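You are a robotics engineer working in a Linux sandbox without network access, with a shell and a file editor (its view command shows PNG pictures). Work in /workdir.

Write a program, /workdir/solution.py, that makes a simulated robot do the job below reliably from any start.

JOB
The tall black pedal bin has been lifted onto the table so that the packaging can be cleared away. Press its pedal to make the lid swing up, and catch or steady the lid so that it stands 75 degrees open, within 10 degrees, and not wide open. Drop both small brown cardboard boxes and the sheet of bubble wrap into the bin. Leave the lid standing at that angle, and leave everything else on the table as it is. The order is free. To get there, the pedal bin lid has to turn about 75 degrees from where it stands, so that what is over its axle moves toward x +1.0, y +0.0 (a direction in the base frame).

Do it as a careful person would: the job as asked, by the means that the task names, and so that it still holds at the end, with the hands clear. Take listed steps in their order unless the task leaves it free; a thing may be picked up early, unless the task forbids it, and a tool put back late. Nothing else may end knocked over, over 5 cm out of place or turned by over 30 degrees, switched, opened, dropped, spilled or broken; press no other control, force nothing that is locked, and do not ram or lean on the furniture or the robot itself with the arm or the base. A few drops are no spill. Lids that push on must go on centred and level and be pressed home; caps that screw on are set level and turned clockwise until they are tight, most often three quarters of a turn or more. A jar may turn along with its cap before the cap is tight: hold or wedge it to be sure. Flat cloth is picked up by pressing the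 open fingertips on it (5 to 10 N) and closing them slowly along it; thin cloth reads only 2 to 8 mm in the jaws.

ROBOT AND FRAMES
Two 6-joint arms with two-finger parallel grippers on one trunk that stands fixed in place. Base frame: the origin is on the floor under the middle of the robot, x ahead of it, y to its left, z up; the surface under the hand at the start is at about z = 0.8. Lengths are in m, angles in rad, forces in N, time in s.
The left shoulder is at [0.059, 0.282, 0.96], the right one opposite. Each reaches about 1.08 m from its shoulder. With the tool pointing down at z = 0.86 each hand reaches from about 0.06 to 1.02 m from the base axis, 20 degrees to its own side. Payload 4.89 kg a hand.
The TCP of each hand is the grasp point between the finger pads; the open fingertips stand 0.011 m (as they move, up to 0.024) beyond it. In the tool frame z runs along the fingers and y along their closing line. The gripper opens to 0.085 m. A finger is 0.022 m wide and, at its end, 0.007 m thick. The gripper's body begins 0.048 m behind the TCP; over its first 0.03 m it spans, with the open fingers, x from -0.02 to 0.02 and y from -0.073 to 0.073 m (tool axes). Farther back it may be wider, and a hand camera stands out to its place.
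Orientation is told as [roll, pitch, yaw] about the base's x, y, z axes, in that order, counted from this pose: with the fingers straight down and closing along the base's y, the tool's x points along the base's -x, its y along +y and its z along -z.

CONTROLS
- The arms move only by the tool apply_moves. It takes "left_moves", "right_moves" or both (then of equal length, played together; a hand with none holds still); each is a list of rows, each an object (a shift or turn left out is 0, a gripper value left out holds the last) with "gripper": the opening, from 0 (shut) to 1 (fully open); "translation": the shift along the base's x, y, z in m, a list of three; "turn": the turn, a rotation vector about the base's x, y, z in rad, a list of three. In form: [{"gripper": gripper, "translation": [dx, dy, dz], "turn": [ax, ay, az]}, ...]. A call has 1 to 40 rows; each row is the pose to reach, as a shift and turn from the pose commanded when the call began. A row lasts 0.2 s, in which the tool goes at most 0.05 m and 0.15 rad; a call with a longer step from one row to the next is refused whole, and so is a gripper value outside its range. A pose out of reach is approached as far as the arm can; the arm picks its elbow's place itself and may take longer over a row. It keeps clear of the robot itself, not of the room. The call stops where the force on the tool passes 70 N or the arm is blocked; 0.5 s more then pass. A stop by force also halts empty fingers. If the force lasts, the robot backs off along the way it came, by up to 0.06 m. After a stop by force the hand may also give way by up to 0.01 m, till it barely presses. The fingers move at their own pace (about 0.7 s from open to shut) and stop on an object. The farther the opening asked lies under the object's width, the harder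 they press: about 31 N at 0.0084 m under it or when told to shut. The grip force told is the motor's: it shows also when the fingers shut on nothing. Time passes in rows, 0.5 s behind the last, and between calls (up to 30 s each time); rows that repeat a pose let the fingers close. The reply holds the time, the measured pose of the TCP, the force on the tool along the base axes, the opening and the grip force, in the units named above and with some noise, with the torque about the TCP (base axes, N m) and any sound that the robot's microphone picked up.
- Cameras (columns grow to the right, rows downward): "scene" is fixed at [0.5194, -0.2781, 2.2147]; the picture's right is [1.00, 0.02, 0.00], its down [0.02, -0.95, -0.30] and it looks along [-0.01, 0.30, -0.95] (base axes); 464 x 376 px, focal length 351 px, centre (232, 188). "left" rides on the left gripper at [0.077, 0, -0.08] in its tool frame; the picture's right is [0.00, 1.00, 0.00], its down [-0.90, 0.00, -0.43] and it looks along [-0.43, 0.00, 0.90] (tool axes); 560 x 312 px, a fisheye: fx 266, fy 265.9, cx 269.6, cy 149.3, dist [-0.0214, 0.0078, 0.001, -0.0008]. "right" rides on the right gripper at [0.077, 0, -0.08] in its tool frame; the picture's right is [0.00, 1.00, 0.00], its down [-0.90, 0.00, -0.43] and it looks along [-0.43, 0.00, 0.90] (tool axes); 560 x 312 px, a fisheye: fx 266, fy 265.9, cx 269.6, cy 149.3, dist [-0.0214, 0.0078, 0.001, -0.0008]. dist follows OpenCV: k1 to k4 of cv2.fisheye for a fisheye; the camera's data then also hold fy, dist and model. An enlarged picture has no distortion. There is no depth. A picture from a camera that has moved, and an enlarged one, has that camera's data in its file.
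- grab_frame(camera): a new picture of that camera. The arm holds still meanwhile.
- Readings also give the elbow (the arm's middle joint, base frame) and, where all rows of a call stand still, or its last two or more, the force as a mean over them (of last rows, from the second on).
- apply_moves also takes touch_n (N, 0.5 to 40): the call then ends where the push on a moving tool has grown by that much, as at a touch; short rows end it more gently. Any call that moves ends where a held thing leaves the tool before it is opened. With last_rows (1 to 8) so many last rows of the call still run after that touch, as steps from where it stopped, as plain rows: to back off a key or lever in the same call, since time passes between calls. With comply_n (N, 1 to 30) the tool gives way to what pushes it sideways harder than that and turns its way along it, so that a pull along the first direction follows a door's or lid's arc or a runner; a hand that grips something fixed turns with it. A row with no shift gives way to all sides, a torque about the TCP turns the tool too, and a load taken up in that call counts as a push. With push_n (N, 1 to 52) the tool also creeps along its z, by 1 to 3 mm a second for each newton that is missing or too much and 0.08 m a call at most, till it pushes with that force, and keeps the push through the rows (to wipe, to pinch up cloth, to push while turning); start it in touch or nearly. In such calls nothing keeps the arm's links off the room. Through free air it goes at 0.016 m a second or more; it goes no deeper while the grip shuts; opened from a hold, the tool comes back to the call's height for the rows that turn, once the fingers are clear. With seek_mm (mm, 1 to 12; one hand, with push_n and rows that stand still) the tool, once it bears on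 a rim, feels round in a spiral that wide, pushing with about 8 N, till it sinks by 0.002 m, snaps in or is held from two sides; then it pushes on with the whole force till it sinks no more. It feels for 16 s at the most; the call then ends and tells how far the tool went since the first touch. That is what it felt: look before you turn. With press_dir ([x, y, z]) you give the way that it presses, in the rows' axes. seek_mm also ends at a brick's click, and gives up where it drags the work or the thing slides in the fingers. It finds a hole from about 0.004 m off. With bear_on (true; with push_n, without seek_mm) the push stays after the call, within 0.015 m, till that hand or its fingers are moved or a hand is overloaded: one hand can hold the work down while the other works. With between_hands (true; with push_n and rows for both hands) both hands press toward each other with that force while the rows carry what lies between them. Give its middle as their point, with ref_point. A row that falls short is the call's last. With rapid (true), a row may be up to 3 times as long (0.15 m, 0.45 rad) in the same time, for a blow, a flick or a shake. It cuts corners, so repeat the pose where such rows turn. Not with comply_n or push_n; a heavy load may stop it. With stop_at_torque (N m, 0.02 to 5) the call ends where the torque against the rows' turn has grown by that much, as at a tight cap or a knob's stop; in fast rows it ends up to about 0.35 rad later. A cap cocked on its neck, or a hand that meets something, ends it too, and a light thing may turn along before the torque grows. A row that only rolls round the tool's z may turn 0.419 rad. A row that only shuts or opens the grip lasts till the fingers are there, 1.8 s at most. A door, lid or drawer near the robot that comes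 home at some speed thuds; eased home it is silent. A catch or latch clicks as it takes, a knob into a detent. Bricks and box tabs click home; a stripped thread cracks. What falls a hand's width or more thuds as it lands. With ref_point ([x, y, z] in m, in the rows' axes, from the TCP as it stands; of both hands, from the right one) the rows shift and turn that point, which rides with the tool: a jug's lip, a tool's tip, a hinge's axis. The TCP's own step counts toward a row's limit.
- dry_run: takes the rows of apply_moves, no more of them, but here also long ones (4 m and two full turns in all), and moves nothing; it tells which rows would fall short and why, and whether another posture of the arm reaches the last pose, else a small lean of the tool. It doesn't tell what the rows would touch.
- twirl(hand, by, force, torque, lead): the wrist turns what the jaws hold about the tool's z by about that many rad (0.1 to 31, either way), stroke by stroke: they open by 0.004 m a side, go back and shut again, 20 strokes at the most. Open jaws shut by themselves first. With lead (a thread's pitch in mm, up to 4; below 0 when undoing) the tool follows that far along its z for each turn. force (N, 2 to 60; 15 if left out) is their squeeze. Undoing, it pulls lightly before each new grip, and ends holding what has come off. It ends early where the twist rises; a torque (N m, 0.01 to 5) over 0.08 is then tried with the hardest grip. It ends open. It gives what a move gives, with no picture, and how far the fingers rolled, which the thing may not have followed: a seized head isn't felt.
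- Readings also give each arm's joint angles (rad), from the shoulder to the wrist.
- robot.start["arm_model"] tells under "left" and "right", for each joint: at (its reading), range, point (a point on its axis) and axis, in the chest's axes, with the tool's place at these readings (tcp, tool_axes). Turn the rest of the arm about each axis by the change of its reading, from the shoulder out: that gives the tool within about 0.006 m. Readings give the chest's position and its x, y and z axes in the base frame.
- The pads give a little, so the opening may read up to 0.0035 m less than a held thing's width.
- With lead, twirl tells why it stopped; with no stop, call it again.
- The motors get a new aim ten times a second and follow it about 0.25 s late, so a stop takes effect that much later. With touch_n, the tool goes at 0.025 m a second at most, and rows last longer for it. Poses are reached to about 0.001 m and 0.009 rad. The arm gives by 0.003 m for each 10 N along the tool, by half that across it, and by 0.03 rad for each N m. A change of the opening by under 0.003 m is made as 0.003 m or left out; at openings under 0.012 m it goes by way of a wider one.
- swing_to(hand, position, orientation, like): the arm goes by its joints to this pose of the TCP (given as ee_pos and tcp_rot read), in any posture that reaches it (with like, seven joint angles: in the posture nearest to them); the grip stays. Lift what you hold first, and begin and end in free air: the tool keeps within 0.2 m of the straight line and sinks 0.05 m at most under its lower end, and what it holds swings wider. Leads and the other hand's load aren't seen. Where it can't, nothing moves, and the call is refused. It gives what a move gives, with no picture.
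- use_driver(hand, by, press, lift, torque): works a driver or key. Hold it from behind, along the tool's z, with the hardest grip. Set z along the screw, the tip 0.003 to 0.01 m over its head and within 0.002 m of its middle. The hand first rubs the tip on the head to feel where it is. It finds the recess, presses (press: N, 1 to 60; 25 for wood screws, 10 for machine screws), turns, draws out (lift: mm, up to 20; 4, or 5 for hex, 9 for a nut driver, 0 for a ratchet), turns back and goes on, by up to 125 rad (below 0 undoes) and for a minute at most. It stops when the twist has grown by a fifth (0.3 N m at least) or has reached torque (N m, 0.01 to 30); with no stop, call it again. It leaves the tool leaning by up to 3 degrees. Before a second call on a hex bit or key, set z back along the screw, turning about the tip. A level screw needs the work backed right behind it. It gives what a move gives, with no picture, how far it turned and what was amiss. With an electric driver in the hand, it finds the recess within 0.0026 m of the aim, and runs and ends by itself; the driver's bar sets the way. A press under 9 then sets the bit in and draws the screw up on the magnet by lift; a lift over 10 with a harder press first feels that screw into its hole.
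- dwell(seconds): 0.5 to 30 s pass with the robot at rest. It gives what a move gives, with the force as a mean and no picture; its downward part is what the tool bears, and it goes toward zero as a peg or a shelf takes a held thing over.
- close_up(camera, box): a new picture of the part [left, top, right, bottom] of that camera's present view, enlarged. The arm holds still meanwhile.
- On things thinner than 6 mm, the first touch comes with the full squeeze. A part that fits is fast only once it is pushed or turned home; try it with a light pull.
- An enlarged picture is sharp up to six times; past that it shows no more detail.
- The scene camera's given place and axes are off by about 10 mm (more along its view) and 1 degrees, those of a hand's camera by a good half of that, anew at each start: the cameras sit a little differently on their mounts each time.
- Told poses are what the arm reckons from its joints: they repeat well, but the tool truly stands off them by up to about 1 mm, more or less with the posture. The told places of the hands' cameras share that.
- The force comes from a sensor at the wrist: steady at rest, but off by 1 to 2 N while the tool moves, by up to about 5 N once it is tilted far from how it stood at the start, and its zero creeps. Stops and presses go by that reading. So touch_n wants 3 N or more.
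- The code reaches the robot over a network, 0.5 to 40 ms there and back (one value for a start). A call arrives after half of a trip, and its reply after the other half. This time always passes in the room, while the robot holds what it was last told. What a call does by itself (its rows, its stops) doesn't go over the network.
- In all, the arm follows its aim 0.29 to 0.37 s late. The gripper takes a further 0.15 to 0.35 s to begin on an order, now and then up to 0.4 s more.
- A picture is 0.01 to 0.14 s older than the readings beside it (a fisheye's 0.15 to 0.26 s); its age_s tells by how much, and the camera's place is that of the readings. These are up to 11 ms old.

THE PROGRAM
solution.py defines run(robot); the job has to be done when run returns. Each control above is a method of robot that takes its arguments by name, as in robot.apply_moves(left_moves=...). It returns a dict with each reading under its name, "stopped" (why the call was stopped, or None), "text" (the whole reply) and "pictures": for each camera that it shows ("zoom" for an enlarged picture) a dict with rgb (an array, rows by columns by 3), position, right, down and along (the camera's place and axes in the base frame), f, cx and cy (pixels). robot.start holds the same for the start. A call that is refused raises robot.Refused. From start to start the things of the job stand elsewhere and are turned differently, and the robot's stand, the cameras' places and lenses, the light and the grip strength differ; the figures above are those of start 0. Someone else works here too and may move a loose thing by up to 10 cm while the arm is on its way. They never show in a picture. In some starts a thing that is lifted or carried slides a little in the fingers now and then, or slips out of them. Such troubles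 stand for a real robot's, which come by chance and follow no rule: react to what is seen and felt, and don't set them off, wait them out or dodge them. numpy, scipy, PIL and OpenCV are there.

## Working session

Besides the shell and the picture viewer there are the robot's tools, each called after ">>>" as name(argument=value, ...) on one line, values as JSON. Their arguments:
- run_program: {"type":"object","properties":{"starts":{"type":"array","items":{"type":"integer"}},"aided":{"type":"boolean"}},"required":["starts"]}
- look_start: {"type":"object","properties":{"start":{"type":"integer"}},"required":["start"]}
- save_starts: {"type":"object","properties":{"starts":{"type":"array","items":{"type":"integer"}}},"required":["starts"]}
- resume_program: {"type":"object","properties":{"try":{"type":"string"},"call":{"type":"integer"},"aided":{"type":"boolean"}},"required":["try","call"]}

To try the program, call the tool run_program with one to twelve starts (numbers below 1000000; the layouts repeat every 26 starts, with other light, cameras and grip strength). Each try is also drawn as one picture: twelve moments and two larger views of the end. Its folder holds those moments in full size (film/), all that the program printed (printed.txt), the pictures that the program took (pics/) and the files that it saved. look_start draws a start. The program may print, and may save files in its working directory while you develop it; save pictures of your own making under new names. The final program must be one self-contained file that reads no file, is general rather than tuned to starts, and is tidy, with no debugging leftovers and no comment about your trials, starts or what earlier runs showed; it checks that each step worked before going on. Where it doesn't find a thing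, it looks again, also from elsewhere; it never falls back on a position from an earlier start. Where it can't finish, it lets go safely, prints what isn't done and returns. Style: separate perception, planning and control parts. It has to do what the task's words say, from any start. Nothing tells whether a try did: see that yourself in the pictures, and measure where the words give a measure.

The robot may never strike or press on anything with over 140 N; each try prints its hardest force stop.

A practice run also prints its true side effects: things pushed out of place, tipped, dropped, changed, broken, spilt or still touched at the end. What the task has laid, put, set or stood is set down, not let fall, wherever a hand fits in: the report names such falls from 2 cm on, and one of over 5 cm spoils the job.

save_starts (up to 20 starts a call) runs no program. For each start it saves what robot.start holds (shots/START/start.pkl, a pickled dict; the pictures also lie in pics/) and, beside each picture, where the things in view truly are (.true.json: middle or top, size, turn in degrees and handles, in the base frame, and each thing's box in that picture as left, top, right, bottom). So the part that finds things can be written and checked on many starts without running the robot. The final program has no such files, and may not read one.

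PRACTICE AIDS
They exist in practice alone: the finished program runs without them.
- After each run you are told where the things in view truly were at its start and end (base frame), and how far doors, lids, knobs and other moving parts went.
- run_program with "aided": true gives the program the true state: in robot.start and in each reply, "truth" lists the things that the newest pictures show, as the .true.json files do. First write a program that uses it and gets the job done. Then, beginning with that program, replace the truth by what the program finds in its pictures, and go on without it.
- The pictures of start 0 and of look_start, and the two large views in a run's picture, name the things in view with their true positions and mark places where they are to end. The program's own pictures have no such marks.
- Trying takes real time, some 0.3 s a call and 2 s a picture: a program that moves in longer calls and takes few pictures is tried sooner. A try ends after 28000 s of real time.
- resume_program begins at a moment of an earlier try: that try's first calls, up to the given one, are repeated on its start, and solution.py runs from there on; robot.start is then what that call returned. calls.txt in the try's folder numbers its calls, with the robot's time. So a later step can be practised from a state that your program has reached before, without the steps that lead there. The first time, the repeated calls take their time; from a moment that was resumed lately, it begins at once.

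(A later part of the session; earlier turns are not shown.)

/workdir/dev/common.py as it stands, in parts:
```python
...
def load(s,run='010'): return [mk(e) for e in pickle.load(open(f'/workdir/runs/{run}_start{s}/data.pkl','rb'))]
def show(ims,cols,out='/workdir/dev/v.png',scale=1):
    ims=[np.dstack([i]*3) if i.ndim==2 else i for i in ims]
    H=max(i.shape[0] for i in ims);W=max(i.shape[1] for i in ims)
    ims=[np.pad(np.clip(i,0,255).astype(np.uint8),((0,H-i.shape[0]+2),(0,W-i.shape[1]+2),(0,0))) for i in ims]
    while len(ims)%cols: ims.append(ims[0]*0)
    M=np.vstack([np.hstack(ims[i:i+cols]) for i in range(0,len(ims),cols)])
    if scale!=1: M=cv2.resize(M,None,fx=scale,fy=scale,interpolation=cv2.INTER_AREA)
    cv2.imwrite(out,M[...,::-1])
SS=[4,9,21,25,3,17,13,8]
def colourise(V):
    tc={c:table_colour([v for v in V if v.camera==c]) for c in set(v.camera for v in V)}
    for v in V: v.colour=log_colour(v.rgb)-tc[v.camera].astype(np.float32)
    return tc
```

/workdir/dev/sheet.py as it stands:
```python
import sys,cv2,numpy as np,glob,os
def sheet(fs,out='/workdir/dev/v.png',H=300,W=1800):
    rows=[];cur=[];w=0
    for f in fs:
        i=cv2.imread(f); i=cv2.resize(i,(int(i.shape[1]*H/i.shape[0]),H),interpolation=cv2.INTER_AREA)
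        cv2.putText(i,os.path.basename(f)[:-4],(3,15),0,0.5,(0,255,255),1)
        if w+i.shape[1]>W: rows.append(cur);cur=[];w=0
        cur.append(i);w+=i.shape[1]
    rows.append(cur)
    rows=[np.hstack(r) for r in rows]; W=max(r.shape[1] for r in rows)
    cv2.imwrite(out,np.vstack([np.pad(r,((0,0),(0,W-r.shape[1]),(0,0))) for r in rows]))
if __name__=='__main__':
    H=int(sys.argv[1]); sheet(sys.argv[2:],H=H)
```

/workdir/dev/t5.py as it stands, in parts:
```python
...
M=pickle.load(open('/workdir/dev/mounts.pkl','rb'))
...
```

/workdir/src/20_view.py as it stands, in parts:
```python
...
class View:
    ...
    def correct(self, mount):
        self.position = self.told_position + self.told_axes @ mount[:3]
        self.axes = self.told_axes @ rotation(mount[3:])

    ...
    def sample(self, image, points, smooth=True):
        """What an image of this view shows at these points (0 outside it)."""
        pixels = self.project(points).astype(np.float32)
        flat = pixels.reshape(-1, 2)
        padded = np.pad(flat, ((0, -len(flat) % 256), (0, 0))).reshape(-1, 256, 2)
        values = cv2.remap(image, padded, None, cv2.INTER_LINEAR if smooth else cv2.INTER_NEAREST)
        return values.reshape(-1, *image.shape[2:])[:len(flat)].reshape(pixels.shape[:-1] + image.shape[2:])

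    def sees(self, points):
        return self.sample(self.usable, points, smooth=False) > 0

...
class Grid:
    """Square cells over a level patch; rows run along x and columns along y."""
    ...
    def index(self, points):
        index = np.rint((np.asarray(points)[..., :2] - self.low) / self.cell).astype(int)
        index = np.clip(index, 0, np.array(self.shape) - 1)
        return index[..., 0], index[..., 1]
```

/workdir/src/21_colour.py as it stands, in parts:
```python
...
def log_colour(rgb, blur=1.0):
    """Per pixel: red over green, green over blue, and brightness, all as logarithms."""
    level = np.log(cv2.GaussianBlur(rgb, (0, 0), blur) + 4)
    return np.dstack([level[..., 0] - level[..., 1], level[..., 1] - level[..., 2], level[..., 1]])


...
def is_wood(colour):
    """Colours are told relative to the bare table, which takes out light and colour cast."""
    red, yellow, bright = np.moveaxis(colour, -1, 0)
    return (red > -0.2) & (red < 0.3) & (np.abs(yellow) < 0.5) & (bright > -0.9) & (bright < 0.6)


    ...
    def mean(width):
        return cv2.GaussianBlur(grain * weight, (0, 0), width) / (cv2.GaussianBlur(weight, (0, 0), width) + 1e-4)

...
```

>>> run_program(starts=[0], aided=true)

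```text
start 0: the program ran to its end; ended at 35 s after 24 calls; force stops 0; side effects: none; picture: runs/011_start0/film.png
truly, at the start (base frame, m): pedal middle [0.58, 0.22, 0.839], turned to -0.0 degrees (shut 0.0, open 6.0); pedal bin lid middle [0.729, 0.22, 1.163], turned to -0.0 degrees (shut 0.0, open 94.0); tamper box middle [0.737, -0.317, 0.834], turned 180.0 degrees; pedal bin middle [0.73, 0.22, 0.972], turned -90.0 degrees; bubble wrap middle [0.694, -0.019, 0.803], its own corners [[0.645, 0.078, 0.809], [0.647, -0.117, 0.809], [0.753, -0.12, 0.803], [0.745, 0.079, 0.803]], 100% lying open; basket box middle [0.308, -0.055, 0.832], turned 59.0 degrees; brew lever middle [0.647, 0.62, 1.048], turned to -0.0 degrees (shut 0.0, open 62.0); tamper cap middle [0.61, -0.43, 0.858], turned -90.0 degrees; espresso cup middle [0.575, 0.41, 0.828], turned 180.0 degrees; tamper box lid middle [0.737, -0.321, 0.868], turned to -0.0 degrees (shut 0.0, open 150.0); coffee tamper middle [0.61, -0.43, 0.831], turned -90.0 degrees
truly, at the end (base frame, m): pedal middle [0.58, 0.22, 0.839], turned to -0.0 degrees (shut 0.0, open 6.0); pedal bin lid middle [0.729, 0.22, 1.163], turned to -0.0 degrees (shut 0.0, open 94.0); tamper box middle [0.737, -0.317, 0.834], turned 180.0 degrees; pedal bin middle [0.73, 0.22, 0.972], turned -90.0 degrees; bubble wrap middle [0.588, -0.072, 0.807], its own corners [[0.518, 0.002, 0.805], [0.558, -0.169, 0.818], [0.663, -0.158, 0.804], [0.614, 0.032, 0.803]], 99% lying open; basket box middle [0.308, -0.055, 0.832], turned 59.0 degrees; tamper cap middle [0.61, -0.43, 0.858], turned -90.0 degrees; brew lever middle [0.647, 0.62, 1.048], turned to -0.0 degrees (shut 0.0, open 62.0); coffee tamper middle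 [0.61, -0.43, 0.831], turned -90.0 degrees; espresso cup middle [0.575, 0.41, 0.828], turned 180.0 degrees; tamping mat middle [0.61, -0.43, 0.803], turned -86.0 degrees
truly, parts that move: pedal turns from 0 (shut) to 6 (open) degrees: -0 at the start, -0 to -0 on the way, -0 at the end; pedal bin lid turns from 0 (shut) to 94 (open) degrees: -0 at the start, -0 to -0 on the way, -0 at the end; brew lever turns from 0 (shut) to 62 (open) degrees: -0 at the start, -0 to -0 on the way, -0 at the end; tamper box lid turns from 0 (shut) to 150 (open) degrees: -0 at the start, -0 to -0 on the way, -0 at the end; basket box lid turns from 0 (shut) to 150 (open) degrees: -0 at the start, -0 to -0 on the way, -0 at the end
.2 lid -0.0
time: 14.9
left_ee_pos: [0.5127, 0.2819, 1.2303]
left_tcp_rot: [0.0, -0.002, 0.0]
left_wrist_force: [-0.1, 0.6, -0.6]
left_mean force: [-0.07, 0.47, -0.63]
left_wrist_torque: [-0.09, -0.01, 0.01]
left_finger_gap: 0.0853
left_finger_force: 0.1
left_joint angles: [0.009, -0.066, 0.0, 1.41, 1.346, 1.571, 0.009]
left_elbow: [0.032, 0.4131, 1.3841]
right_ee_pos: [0.6823, -0.0191, 0.8286]
right_tcp_rot: [0.005, -0.002, 0.0]
right_wrist_force: [-1.1, 0.9, 7.1]
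right_mean force: [-0.49, 0.04, 8.97]
right_wrist_torque: [0.03, 0.01, 0.01]
right_finger_gap: 0.0088
right_finger_force: 29.2
right_joint ang
    pinch {'centre': [0.694, -0.019, 0.813], 'corners': [[0.739, 0.046, 0.806], [0.644, 0.037, 0.81], [0.651, -0.08, 0.808], [0.749, -0.085, 0.812]], 'top_z': 0.841, 'lies_open': 0.6}
lift t 16.8 p [0.6808, -0.0192, 0.8564] F [-0.4, 0.4, -0.2] gap 0.0088 29.5 lid -0.0
    lift {'centre': [0.693, -0.019, 0.829], 'corners': [[0.754, -0.069, 0.803], [0.74, 0.035, 0.803], [0.64, 0.026, 0.803], [0.647, -0.071, 0.803]], 'top_z': 0.87, 'lies_open': 0.53}
lift2 t 18.8 p [0.682, -0.019, 1.0002] F [-0.5, 0.2, -0.3] gap 0.0088 29.8 lid -0.0
    lift2 {'centre': [0.694, -0.017, 0.967], 'corners': [[0.751, 0.005, 0.961], [0.645, 0.017, 0.931], [0.65, -0.054, 0.926], [0.752, -0.028, 0.914]], 'top_z': 1.013, 'lies_open': 0.27}
up t 21.5 p [0.5, -0.1003, 1.2498] F [0.0, 0.4, -0.2] gap 0.0088 29.4 lid -0.0
    up {'centre': [0.511, -0.099, 1.217], 'corners': [[0.569, -0.076, 1.211], [0.462, -0.065, 1.18], [0.467, -0.135, 1.176], [0.57, -0.109, 1.164]], 'top_z': 1.263, 'lies_open': 0.27}
tilt t 25.2 p [0.5003, 0.0006, 1.25] F [-2.8, 3.1, -1.2] gap 0.0088 30.2 lid -0.0
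    tilt {'centre': [0.521, 0.03, 1.245], 'corners': [[0.577, 0.08, 1.277], [0.536, 0.097, 1.259], [0.487, -0.026, 1.214], [0.498, -0.027, 1.215]], 'top_z': 1.312, 'lies_open': 0.25}
    back {'centre': [0.512, -0.1, 1.067], 'corners': [[0.571, -0.08, 1.061], [0.463, -0.068, 1.029], [0.468, -0.136, 1.026], [0.565, -0.116, 1.1]], 'top_z': 1.113, 'lies_open': 0.27}
open t 31.7 p [0.5, -0.1008, 1.1002] F [-0.3, 0.4, 0.4] gap 0.0853 0.1 lid -0.0
    open {'centre': [0.588, -0.072, 0.807], 'corners': [[0.663, -0.158, 0.804], [0.614, 0.032, 0.803], [0.518, 0.002, 0.805], [0.558, -0.169, 0.818]], 'top_z': 0.825, 'lies_open': 0.99}
    fallen {'centre': [0.588, -0.072, 0.807], 'corners': [[0.663, -0.158, 0.804], [0.614, 0.032, 0.803], [0.518, 0.002, 0.805], [0.558, -0.169, 0.818]], 'top_z': 0.825, 'lies_open': 0.99}
```

```bash
cd /workdir && head -c 1200 runs/011_start0/printed.txt; ls runs/011_start0/pics; python3 dev/sheet.py 300 runs/011_start0/pics/*.png
```

```text
    start {'centre': [0.694, -0.019, 0.803], 'corners': [[0.753, -0.12, 0.803], [0.745, 0.079, 0.803], [0.645, 0.078, 0.809], [0.647, -0.117, 0.809]], 'top_z': 0.809, 'lies_open': 1.0}
above t 6.0 p [0.6825, -0.0188, 0.8348] F [-0.3, 0.5, 0.3] gap 0.0853 0.1 lid -0.0
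STOP stopped in row 10 (right hand): the force on the tool changed by as much as was asked; the commanded pose now lies on the row's line, as far along as the tool got
touch t 8.4 p [0.6816, -0.0189, 0.8151] F [-0.4, 0.3, 1.6] gap 0.0853 0.1 lid -0.0
pinch t 14.9 p [0.6823, -0.0191, 0.8286] F [-1.1, 0.9, 7.1] gap 0.0088 29.2 lid -0.0
time: 14.9
left_ee_pos: [0.5127, 0.2819, 1.2303]
left_tcp_rot: [0.0, -0.002, 0.0]
left_wrist_force: [-0.1, 0.6, -0.6]
left_mean force: [-0.07, 0.47, -0.63]
left_wrist_torque: [-0.09, -0.01, 0.01]
left_finger_gap: 0.0853
left_finger_force: 0.1
left_joint angles: [0.009, -0.066, 0.0, 1.41, 1.346, 1.571, 0.009]
left_elbow: [0.032, 0.4131, 1.3841]
right_ee_pos: [0.6823, -0.0191, 0.8286]
right_tcp_rot: [0.005, -0.002, 0.0]
right_wrist_force: [-1.1, 0.9, 7.1]
right_mean force: [-0.49, 0.04, 8.97]
right_wrist_torque: [0.03, 0.01, 0.01]
right_finger_gap: 0.0088
right_finger_force: 29.2
right_joint000_left.json
000_left.png
000_right.json
000_right.png
000_scene.json
000_scene.png
003_right.json
003_right.png
009_right.json
009_right.png
011_right.json
011_right.png
013_right.json
013_right.png
014_zoom.json
014_zoom.png
017_right.json
017_right.png
018_left.json
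018_left.png
020_right.json
020_right.png
021_left.json
021_left.png
022_zoom.json
022_zoom.png
026_right.json
026_right.png
029_zoom.json
029_zoom.png
```

View /workdir/dev/v.png

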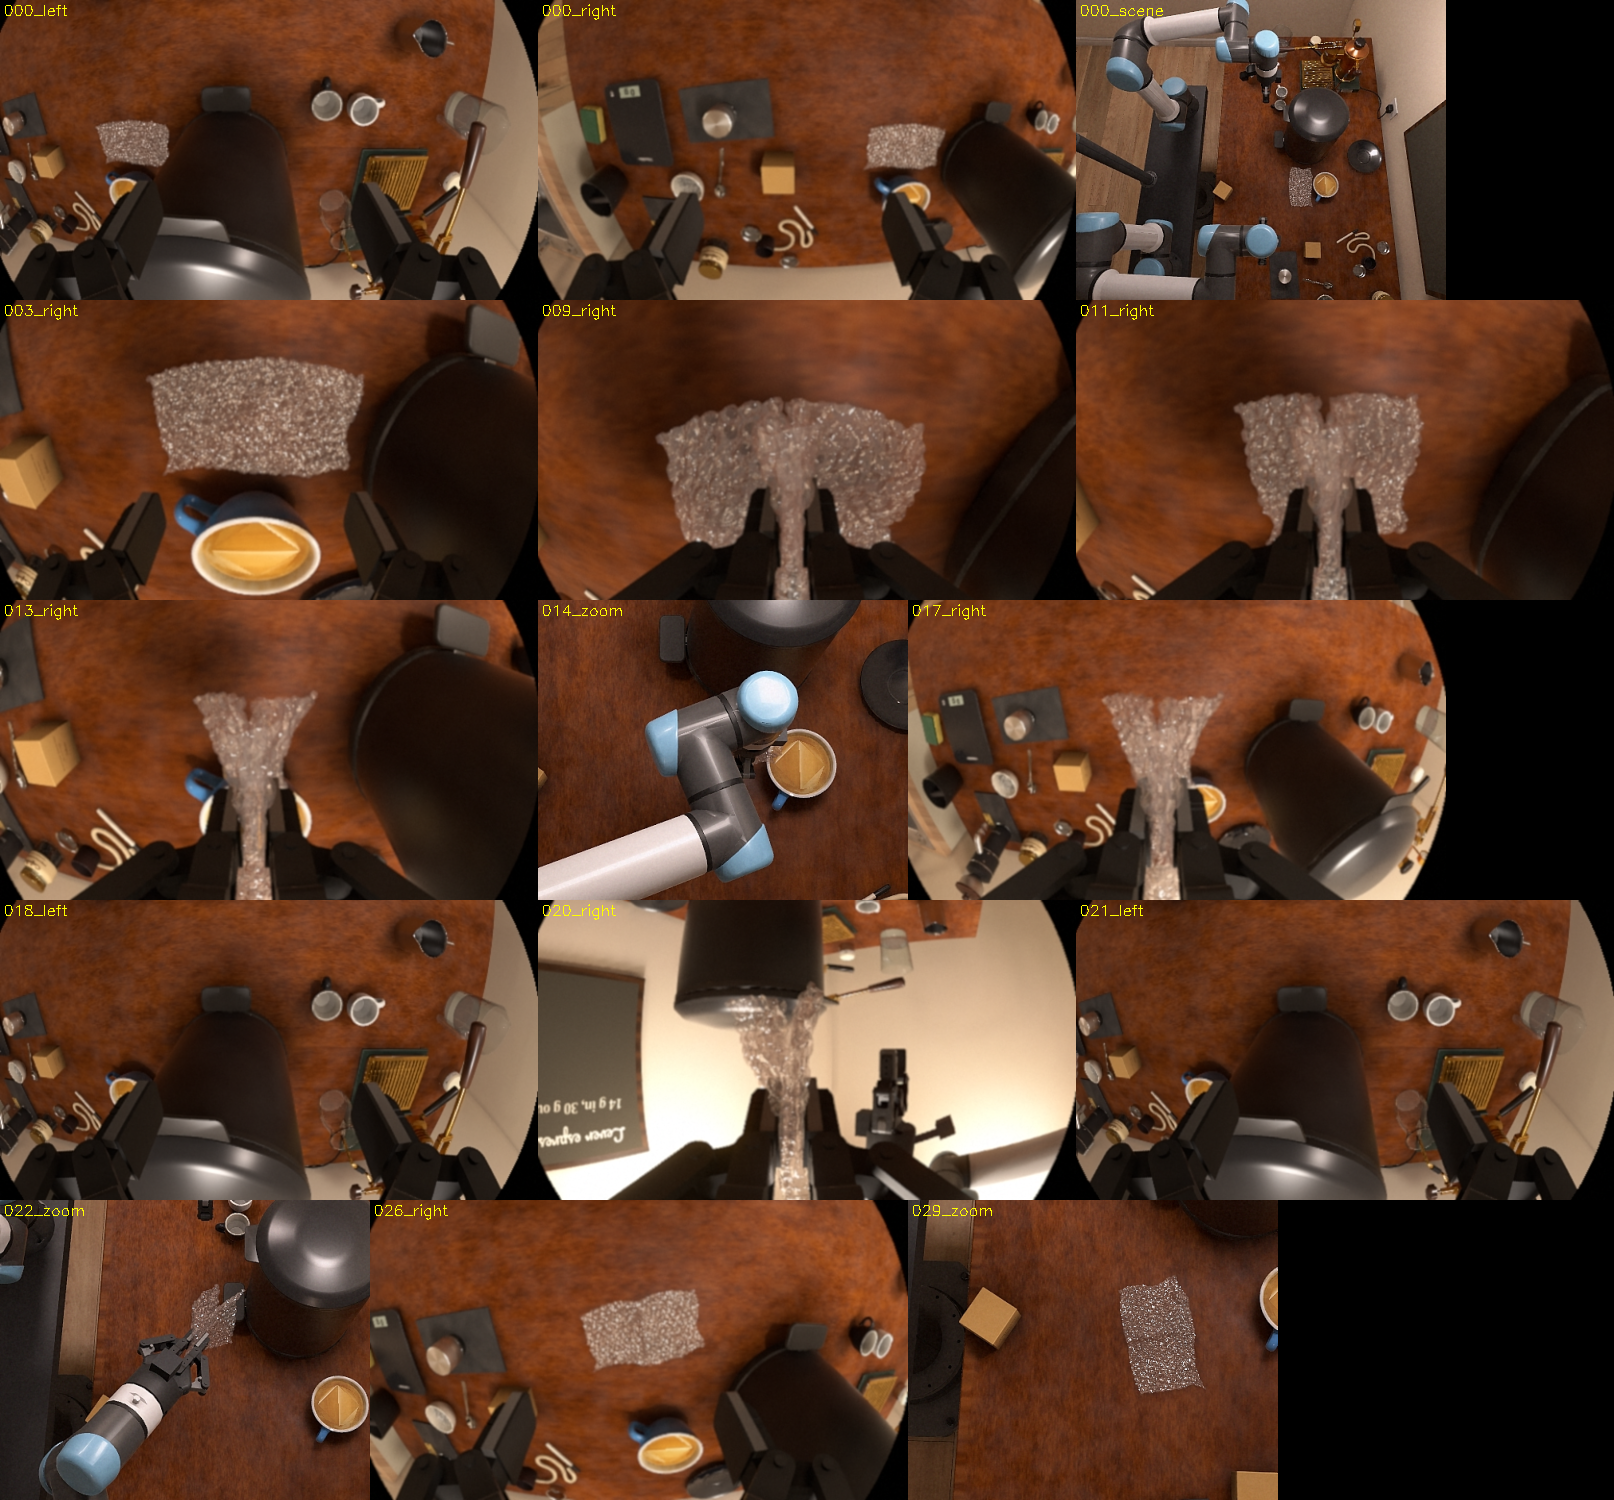

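```bash
cd /workdir && for r in 004 005 006 008; do echo $r; ls runs/${r}_start0 runs/${r}_start0/pics | grep -v json | tr '\n' ' '; echo; done; cat dev/e3.py; cat dev/e5.py; head -c 1500 runs/008_start0/printed.txt
```

```text
004
runs/004_start0: calls.txt film film.png pics printed.txt solution.py  runs/004_start0/pics: 000_left.png 000_right.png 000_scene.png 004_zoom.png 005_left.png 006_scene.png 035_zoom.png 036_scene.png 
005
runs/005_start0: calls.txt film film.png pics printed.txt solution.py  runs/005_start0/pics: 000_left.png 000_right.png 000_scene.png 006_scene.png 010_right.png 095_zoom.png 
006
runs/006_start0: calls.txt film film.png pics printed.txt solution.py  runs/006_start0/pics: 000_left.png 000_right.png 000_scene.png 006_scene.png 021_right.png 024_right.png 028_right.png 029_zoom.png 032_right.png 033_zoom.png 037_right.png 039_scene.png 042_right.png 045_right.png 049_right.png 050_zoom.png 054_right.png 055_zoom.png 058_right.png 061_scene.png 063_right.png 067_right.png 070_right.png 072_right.png 073_zoom.png 077_right.png 078_zoom.png 082_right.png 084_scene.png 085_zoom.png 
008
runs/008_start0: calls.txt film film.png hand.pkl pics printed.txt solution.py  runs/008_start0/pics: 000_left.png 000_right.png 000_scene.png 005_zoom.png 008_zoom.png 010_zoom.png 
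def frame(z,xhint):
    z=np.array(z,float); z/=np.linalg.norm(z); x=np.array(xhint,float); x=x-z*(x@z); x/=np.linalg.norm(x)
    return np.c_[x,np.cross(z,x),z]
def run(robot):
    b=B(robot); h='left'
    T0={t['name']:t for t in robot.start['truth']}
    ped=np.array(b.T('pedal')['handles'][0])
    R=rot([0,-np.radians(25),0])@R0
    b.move(h,[0.42,ped[1],1.1],R,g=0)
    b.move(h,ped+[-0.03,0,0.07])
    tip=ped+[-0.010,0,0.035]
    b.move(h,tip)
    b.move(h,tip-[0,0,0.043],step=0.003,hold=2); b.st(h)
    b.upd(robot.grab_frame(camera='scene'))
    piv=np.array(b.T('pedal bin lid')['pivot'])
    def P(a,r,off=0):
        a=np.radians(a); return piv+r*np.array([-np.cos(a),0,np.sin(a)])+off*np.array([np.sin(a),0,np.cos(a)])
    Rr=frame([0.8,0.45,-0.3],[0,0,-1])
    z=Rr[:,2]
    b.move('right',[0.55,-0.1,1.36],Rr,g=0)
    b.move('right',P(68,0.2,-0.03)-0.024*z); b.st('right')
    b.move('right',P(82.5,0.2,-0.01)-0.024*z,step=0.003); b.st('right')
    b.move(h,tip+[0,0,0.01],step=0.005); b.st(h)
    b.move('right',P(60,0.2,-0.01)-0.024*z,step=0.02); b.st('right')
    b.move(h,[0.42,ped[1],1.1]); b.move(h,[0.3,0.45,1.25],R0); b.st(h)
    h='right'
    b.move(h,[0.5,-0.1,1.3],R0,g=1)
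    c=np.array(T0['pedal bin']['centre'])
    def drop(name):
        p=b.cmd[h][0].copy(); p[2]=1.3; b.move(h,p,step=0.03); b.st(h,'lifted')
        robot.grab_frame(camera='right')
        robot.close_up(camera='scene',box=[180,100,400,340])
        b.move(h,[c[0]-0.025,c[1],1.3],rot([0,0,0.8])@R0)
        b.move(h,[c[0]-0.025,c[1],1.13]);b.st(h,'in')
        robot.grab_frame(camera='right')
        robot.close_up(camera='scene',box=[200,40,400,220])
        b.move(h,g=1,hold=4); b.st(h,'rel')
        b.move(h,[c[0]-0.025,c[1],1.3])
        robot.grab_frame(camera='right')
        b.move(h,[0.55,-0.1,1.3],R0)
        b.upd(robot.grab_frame(camera='scene')); print(b.T(name))
    for n in ('tamper box','basket box'):
        t=T0[n]; yaw=np.radians((t['yaw']+45)%90-45); p=np.array(t['centre'])
        b.move(h,[p[0],p[1],1.05],rot([0,0,yaw])@R0)
        b.move(h,[p[0],p[1],0.95])
        robot.grab_frame(camera='right')
        b.move(h,[p[0],p[1],0.835],step=0.02)
        robot.grab_frame(camera='right')
        b.move(h,g=0.6,hold=4); b.st(h,'grip'); print(b.last['right_finger_force'])
        drop(n)
    p=np.array(T0['bubble wrap']['centre'])+[-0.01,0,0]
    b.move(h,[p[0],p[1],0.95],R0)
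    robot.grab_frame(camera='right')
    b.move(h,[p[0],p[1],0.83],step=0.02)
    b.move(h,[p[0],p[1],0.80],step=0.003,touch_n=5); b.st(h,'touch')
    robot.grab_frame(camera='right')
    r=b.upd(robot.apply_moves(right_moves=[{'gripper':max(0,1-i/12)} for i in range(1,18)],push_n=7)); b.sync(h); b.st(h,'pinch'); print(r['text'])
    robot.grab_frame(camera='right')
    drop('bubble wrap')
    robot.close_up(camera='scene',box=[200,40,400,220])
import pickle
def frame(z,xhint):
    z=np.array(z,float); z/=np.linalg.norm(z); x=np.array(xhint,float); x=x-z*(x@z); x/=np.linalg.norm(x)
    return np.c_[x,np.cross(z,x),z]
def camR(look):
    C=frame(look,[0,0,-1])   # x=down, z=along
    return C@rot([0,np.arctan2(0.43,0.9),0])@np.diag([-1,-1,1]) if False else None
def run(robot):
    b=B(robot); out=[]
    def shot(r,n): out.append((n,list(r['pictures'].values())[0],dict(b.last,pictures=None)))
    b.move('left',[0.40,0.12,1.15],R0,hold=2)
    # right hand looks along +y at the left hand; camera on top
    Rr=frame([0,np.cos(.445),np.sin(.445)],[0,0,1])
    b.move('right',[0.40,-0.3,1.2],rot([0,0,-1.57])@R0)
    b.move('right',[0.40,-0.25,1.22],Rr,hold=2); print(b.last['text'])
    shot(robot.close_up(camera='right',box=[150,20,390,260]),'side')
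    b.move('left',None,rot([0,0,1.57])@R0,hold=2)
    shot(robot.close_up(camera='right',box=[150,20,390,260]),'front')
    b.move('left',g=0,hold=5)
    shot(robot.close_up(camera='right',box=[150,20,390,260]),'closed')
    pickle.dump(out,open('hand.pkl','wb'))
time: 10.2
left_ee_pos: [0.3999, 0.1202, 1.1499]
left_tcp_rot: [0.0, -0.002, 0.0]
left_wrist_force: [0.1, 0.6, -0.5]
left_mean force: [0.1, 0.48, -0.49]
left_wrist_torque: [-0.09, 0.03, 0.01]
left_finger_gap: 0.0853
left_finger_force: 0.0
left_joint angles: [0.422, -0.14, 0.0, 1.682, 1.545, 1.571, 0.422]
left_elbow: [0.003, 0.438, 1.3811]
right_ee_pos: [0.4002, -0.2497, 1.2204]
right_tcp_rot: [3.138, 1.122, 1.566]
right_wrist_force: [-5.5, 6.1, -1.1]
right_mean force: [-5.73, 6.29, -0.83]
right_wrist_torque: [0.6, 0.26, -0.81]
right_finger_gap: 0.0853
right_finger_force: 0.0
right_joint angles: [-0.541, 0.103, 0.0, 1.986, -0.234, 0.686, -0.628]
right_elbow: [0.1011, -0.436, 1.3832]
right joints allow a turn about the tool's z of: [3.665, -2.443]
chest position: [-0.0001, -0.0, 0.96]
chest axes: [[1.0, 0.0, 0.0], [0.0, 1.0, 0.0], [0.0, 0.0, 1.0]]
```

```bash
cd /workdir && cat > dev/t9.py <<'EOF'
exec(open('/workdir/dev/t5.py').read().split('ims=[]')[0])
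def height_map(views, grid):
    levels = TABLE_Z + np.r_[np.arange(0.01, 0.12, 0.015), np.arange(0.12, 0.6, 0.03)]
    points = np.stack([grid.points(z) for z in levels])
    votes = np.zeros(points.shape[:-1]); against=np.zeros(points.shape[:-1])
    for view in views:
        bare = cv2.erode((is_wood(view.colour) & (view.usable > 0)).astype(np.uint8), np.ones((2, 2), np.uint8))
        votes += view.sample(bare, points, smooth=False)*(2 if view.camera=='scene' else 1)
    free = votes >= 2
    return np.where(free.any(0), levels[np.argmax(free, axis=0)], levels[-1]) - TABLE_Z
ims=[]
for s in SS:
    V=load(s); colourise(V); t=V[-1].truth
    for v in V: v.correct(M[s][v.camera])
    use=[v for v in V if v.tag in('v1','v2','v3','park','tile','start') and not (v.camera=='scene' and v.tag in('park','start'))]
    g=Grid((0.0,-0.9),(1.25,0.9),0.01); t0=time.process_time()
    H=height_map(use,g); print(time.process_time()-t0)
    c=cv2.applyColorMap((np.sqrt(np.clip((H-0.01)/0.5,0,1))*255).astype(np.uint8),cv2.COLORMAP_TURBO)[...,::-1]
    c=cv2.resize(c,None,fx=2.5,fy=2.5,interpolation=cv2.INTER_NEAREST)
    g2=Grid((0.0,-0.9),(1.25,0.9),0.004); P=g2.points(TABLE_Z+0.03); im=np.zeros(P.shape)
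    for v in [v for v in use if v.tag=='v1']+[v for v in use if v.tag=='tile']:
        m=v.sees(P); im[m]=v.sample(v.rgb,P)[m]
    ims+= [im,c]
show(ims,4)
EOF
python3 dev/t9.py
```

```text
0.560820743
0.5403939540000002
0.4823176710000001
0.489124554
0.4878788639999998
0.4674676309999999
0.4946084619999995
0.5061695090000002
```

View /workdir/dev/v.png

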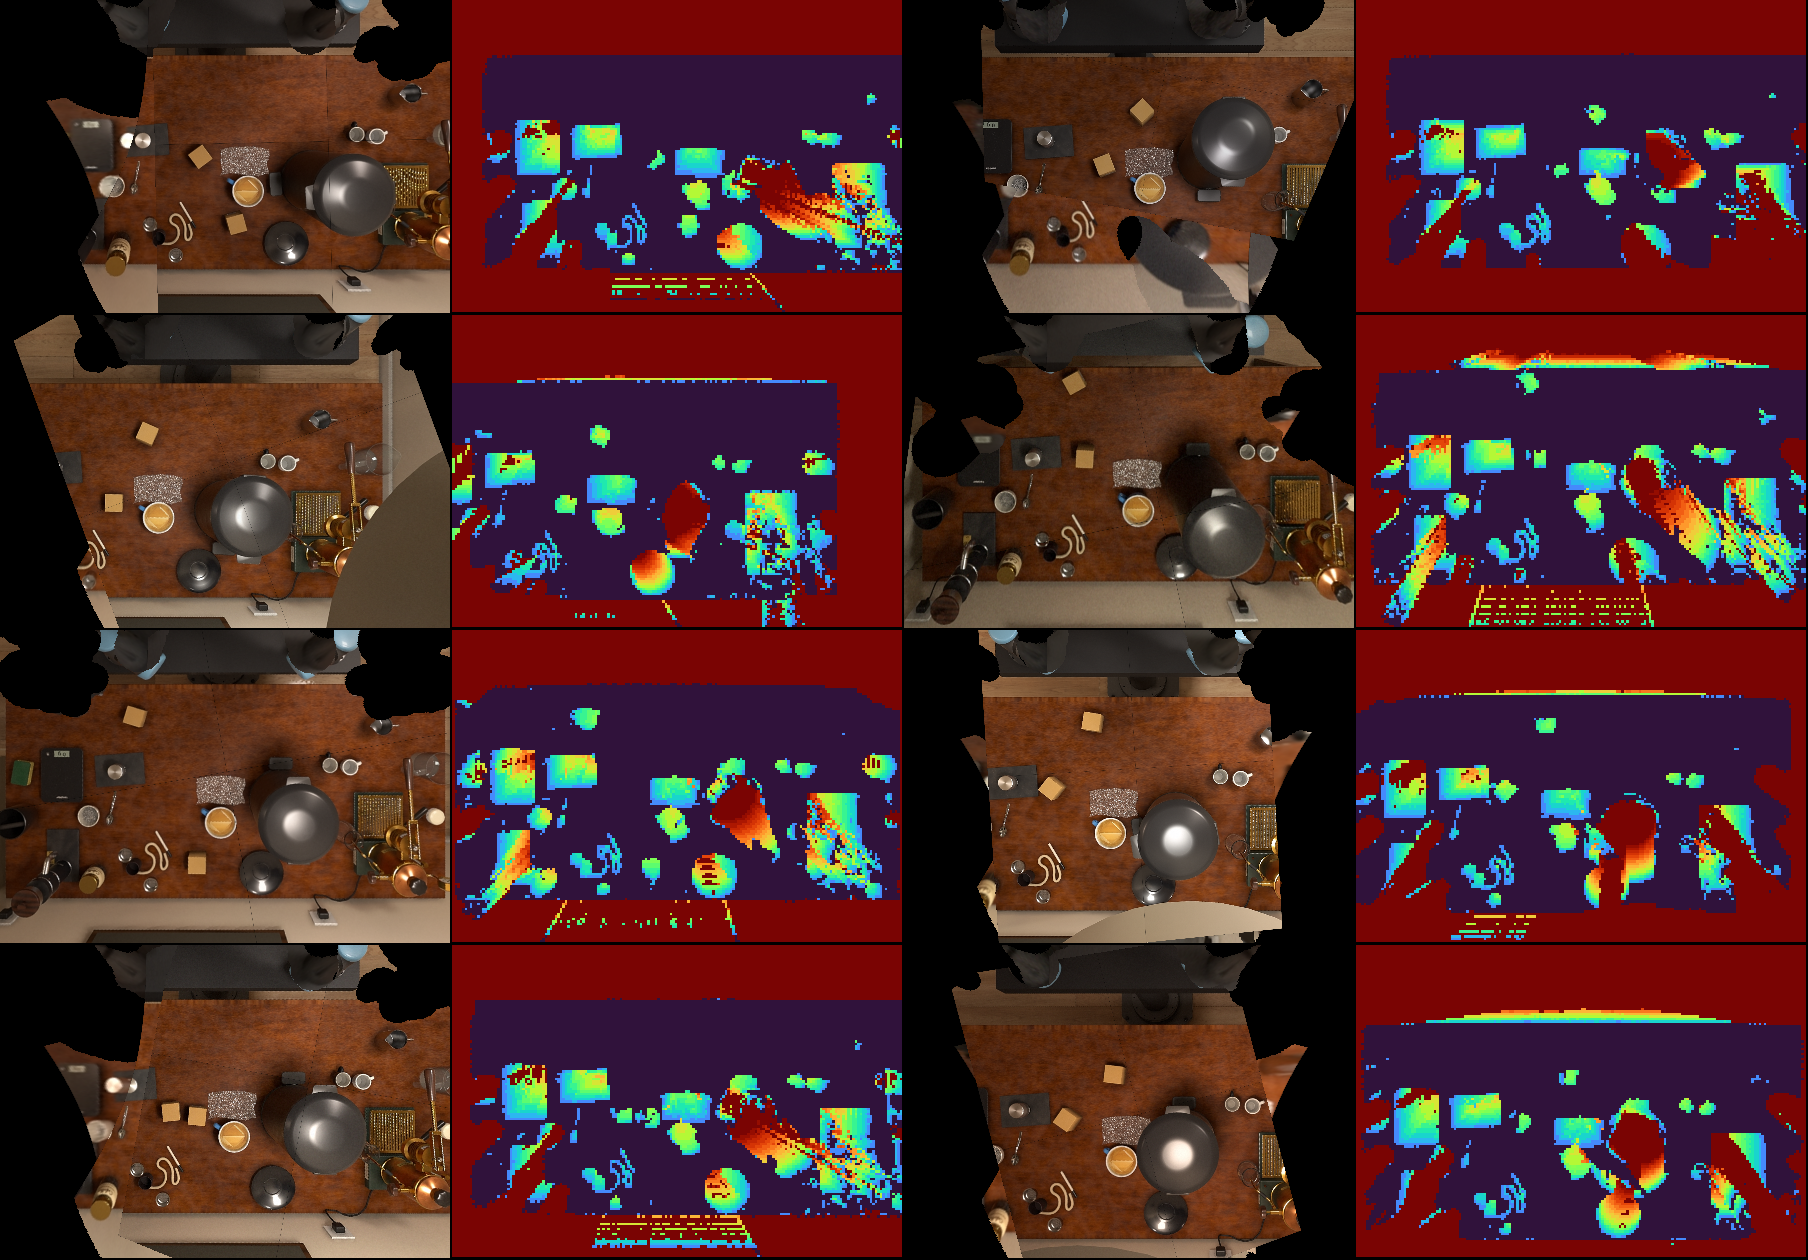

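```bash
cd /workdir && cat > dev/t10.py <<'EOF'
exec(open('/workdir/dev/t5.py').read().split('ims=[]')[0])
def glitter_map(view, points):
    level = view.sample(log_colour(view.rgb, 0.5)[..., 2], points)
    speckle = np.abs(cv2.GaussianBlur(level, (0, 0), 0.7) - cv2.GaussianBlur(level, (0, 0), 2.5))
    return cv2.medianBlur(np.clip(speckle * 1000, 0, 255).astype(np.uint8), 11)/1000
ims=[]
for s in SS:
    V=load(s); colourise(V); t=V[-1].truth
    for v in V: v.correct(M[s][v.camera])
    g=Grid((0.3,-0.75),(1.1,0.75),0.002); P=g.points(WRAP_Z)
    cs=np.array(t['bubble wrap']['corners']); c=cs.mean(0); 
    m=np.zeros(g.shape,np.uint8); cv2.fillConvexPoly(m,np.c_[g.index(c+(cs-c)*0.75)][:,::-1].astype(np.int32),1); m=m>0
    print(s)
    acc=np.zeros(g.shape)
    for v in V:
        if v.camera=='scene' and v.tag!='tile': continue
        seen=v.sees(P)
        if (seen&m).sum()<0.4*m.sum(): continue
        G=glitter_map(v,P); C=cv2.blur(v.sample(v.colour,P),(7,7)); w=is_wood(C)&seen
        k=seen&m
        print('  ',v.camera,v.tag,'d %.2f'%np.linalg.norm(v.position-c),'G',np.percentile(G[k],[10,50,90]),'wood',np.percentile(G[w],[50,95]),'col',np.percentile(C[k],[15,85],axis=0).T.round(2).tolist())
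EOF
python3 dev/t10.py | cut -c1-170 | awk 'NR<=48'
```

```text
4
   right start d 0.66 G [0.04  0.055 0.078] wood [0.018 0.091] col [[-0.48, -0.44], [-0.57, -0.55], [0.77, 0.89]]
   left start d 0.91 G [0.032 0.045 0.061] wood [0.012 0.036] col [[-0.46, -0.43], [-0.56, -0.54], [0.78, 0.89]]
   left v1 d 0.57 G [0.04  0.052 0.069] wood [0.018 0.074] col [[-0.45, -0.41], [-0.56, -0.53], [0.71, 0.82]]
   right v1 d 0.65 G [0.038 0.056 0.078] wood [0.018 0.092] col [[-0.48, -0.44], [-0.57, -0.55], [0.83, 0.96]]
   left v2 d 0.60 G [0.042 0.052 0.067] wood [0.017 0.072] col [[-0.46, -0.42], [-0.56, -0.54], [0.76, 0.87]]
   right v2 d 0.64 G [0.044 0.057 0.073] wood [0.018 0.086] col [[-0.48, -0.44], [-0.57, -0.55], [0.89, 1.0]]
   left v3 d 0.58 G [0.042 0.055 0.072] wood [0.018 0.053] col [[-0.46, -0.42], [-0.57, -0.54], [0.67, 0.79]]
   right v3 d 0.64 G [0.043 0.056 0.072] wood [0.018 0.067] col [[-0.49, -0.46], [-0.58, -0.56], [0.83, 0.94]]
   left park d 0.74 G [0.028 0.039 0.054] wood [0.016 0.055] col [[-0.46, -0.42], [-0.56, -0.54], [0.73, 0.83]]
   scene tile d 1.38 G [0.073 0.088 0.105] wood [0.022 0.255] col [[-0.47, -0.43], [-0.51, -0.48], [0.68, 0.83]]
   right basket box d 0.33 G [0.071 0.089 0.144] wood [0.02  0.103] col [[-0.46, -0.41], [-0.57, -0.53], [0.7, 0.87]]
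   right bubble wrap d 0.24 G [0.048 0.062 0.077] wood [0.023 0.141] col [[-0.45, -0.41], [-0.56, -0.54], [0.64, 0.79]]
9
   right start d 0.65 G [0.031  0.041  0.0571] wood [0.02  0.082] col [[-0.47, -0.44], [-0.52, -0.51], [0.8, 0.93]]
   left start d 0.90 G [0.018 0.027 0.042] wood [0.016 0.039] col [[-0.47, -0.43], [-0.58, -0.55], [0.76, 0.88]]
   left v1 d 0.57 G [0.015 0.018 0.025] wood [0.021 0.071] col [[-0.57, -0.54], [-0.65, -0.62], [-0.31, -0.02]]
   right v1 d 0.65 G [0.032 0.046 0.062] wood [0.021 0.09 ] col [[-0.47, -0.43], [-0.52, -0.5], [0.68, 0.84]]
   left v2 d 0.59 G [0.029 0.042 0.06 ] wood [0.02  0.068] col [[-0.47, -0.43], [-0.58, -0.55], [0.72, 0.85]]
   right v2 d 0.64 G [0.032 0.04  0.055] wood [0.019 0.066] col [[-0.47, -0.44], [-0.52, -0.51], [0.87, 0.99]]
   left v3 d 0.58 G [0.029 0.041 0.057] wood [0.02  0.059] col [[-0.48, -0.44], [-0.58, -0.56], [0.79, 0.92]]
   right v3 d 0.64 G [0.03  0.043 0.064] wood [0.02  0.059] col [[-0.48, -0.44], [-0.53, -0.51], [0.78, 0.91]]
   left park d 0.73 G [0.019 0.03  0.054] wood [0.019 0.051] col [[-0.46, -0.43], [-0.58, -0.55], [0.73, 0.85]]
   scene tile d 1.35 G [0.055 0.072 0.255] wood [0.027 0.152] col [[-0.45, -0.4], [-0.55, -0.52], [0.65, 0.79]]
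   scene tile d 1.35 G [0.053 0.071 0.255] wood [0.023 0.255] col [[-0.47, -0.41], [-0.56, -0.53], [0.61, 0.77]]
   right tamper box d 0.31 G [0.048 0.058 0.073] wood [0.023 0.119] col [[-0.45, -0.41], [-0.51, -0.5], [0.74, 0.86]]
   right basket box d 0.34 G [0.0481 0.063  0.122 ] wood [0.022 0.096] col [[-0.45, -0.42], [-0.51, -0.5], [0.71, 0.82]]
   right bubble wrap d 0.23 G [0.045 0.056 0.076] wood [0.027  0.1953] col [[-0.44, -0.41], [-0.51, -0.5], [0.53, 0.69]]
21
   right start d 0.92 G [0.027 0.035 0.049] wood [0.011 0.041] col [[-0.45, -0.41], [-0.55, -0.52], [0.68, 0.81]]
   left start d 0.79 G [0.039 0.049 0.063] wood [0.021 0.088] col [[-0.47, -0.43], [-0.58, -0.55], [0.73, 0.84]]
   left v1 d 0.79 G [0.04  0.053 0.086] wood [0.019 0.11 ] col [[-0.46, -0.41], [-0.58, -0.54], [0.6, 0.78]]
   right v1 d 0.54 G [0.043 0.054 0.07 ] wood [0.016 0.077] col [[-0.45, -0.41], [-0.55, -0.53], [0.7, 0.83]]
   left v2 d 0.76 G [0.038 0.048 0.062] wood [0.022 0.092] col [[-0.46, -0.44], [-0.57, -0.55], [0.71, 0.81]]
   right v2 d 0.63 G [0.04  0.053 0.067] wood [0.016 0.067] col [[-0.46, -0.42], [-0.55, -0.52], [0.7, 0.83]]
   right v3 d 0.61 G [0.039  0.054  0.1016] wood [0.016 0.038] col [[-0.47, -0.42], [-0.55, -0.53], [0.74, 0.91]]
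   right park d 0.69 G [0.031 0.041 0.058] wood [0.015 0.042] col [[-0.46, -0.43], [-0.55, -0.53], [0.7, 0.83]]
   scene tile d 1.38 G [0.073 0.097 0.255] wood [0.025  0.1091] col [[-0.45, -0.38], [-0.52, -0.45], [0.59, 0.76]]
   scene tile d 1.38 G [0.066  0.0885 0.255 ] wood [0.02  0.203] col [[-0.46, -0.39], [-0.52, -0.47], [0.58, 0.75]]
   right tamper box d 0.29 G [0.055 0.065 0.08 ] wood [0.021 0.176] col [[-0.43, -0.39], [-0.54, -0.52], [0.64, 0.77]]
   right bubble wrap d 0.24 G [0.05  0.063 0.079] wood [0.022 0.154] col [[-0.43, -0.39], [-0.54, -0.52], [0.55, 0.69]]
25
   right start d 0.62 G [0.034 0.044 0.06 ] wood [0.016 0.079] col [[-0.47, -0.44], [-0.55, -0.52], [0.71, 0.83]]
   left start d 0.91 G [0.022 0.034 0.046] wood [0.011 0.035] col [[-0.47, -0.42], [-0.58, -0.55], [0.72, 0.86]]
   left v1 d 0.59 G [0.004 0.005 0.007] wood [0.016 0.074] col [[-0.56, -0.54], [-0.64, -0.62], [-0.37, -0.22]]
   right v1 d 0.62 G [0.035 0.047 0.062] wood [0.016 0.096] col [[-0.47, -0.44], [-0.55, -0.52], [0.76, 0.89]]
   left v2 d 0.60 G [0.038 0.05  0.063] wood [0.015 0.068] col [[-0.47, -0.43], [-0.58, -0.56], [0.74, 0.87]]
   right v2 d 0.62 G [0.034 0.044 0.056] wood [0.016 0.066] col [[-0.47, -0.44], [-0.55, -0.52], [0.75, 0.87]]
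```

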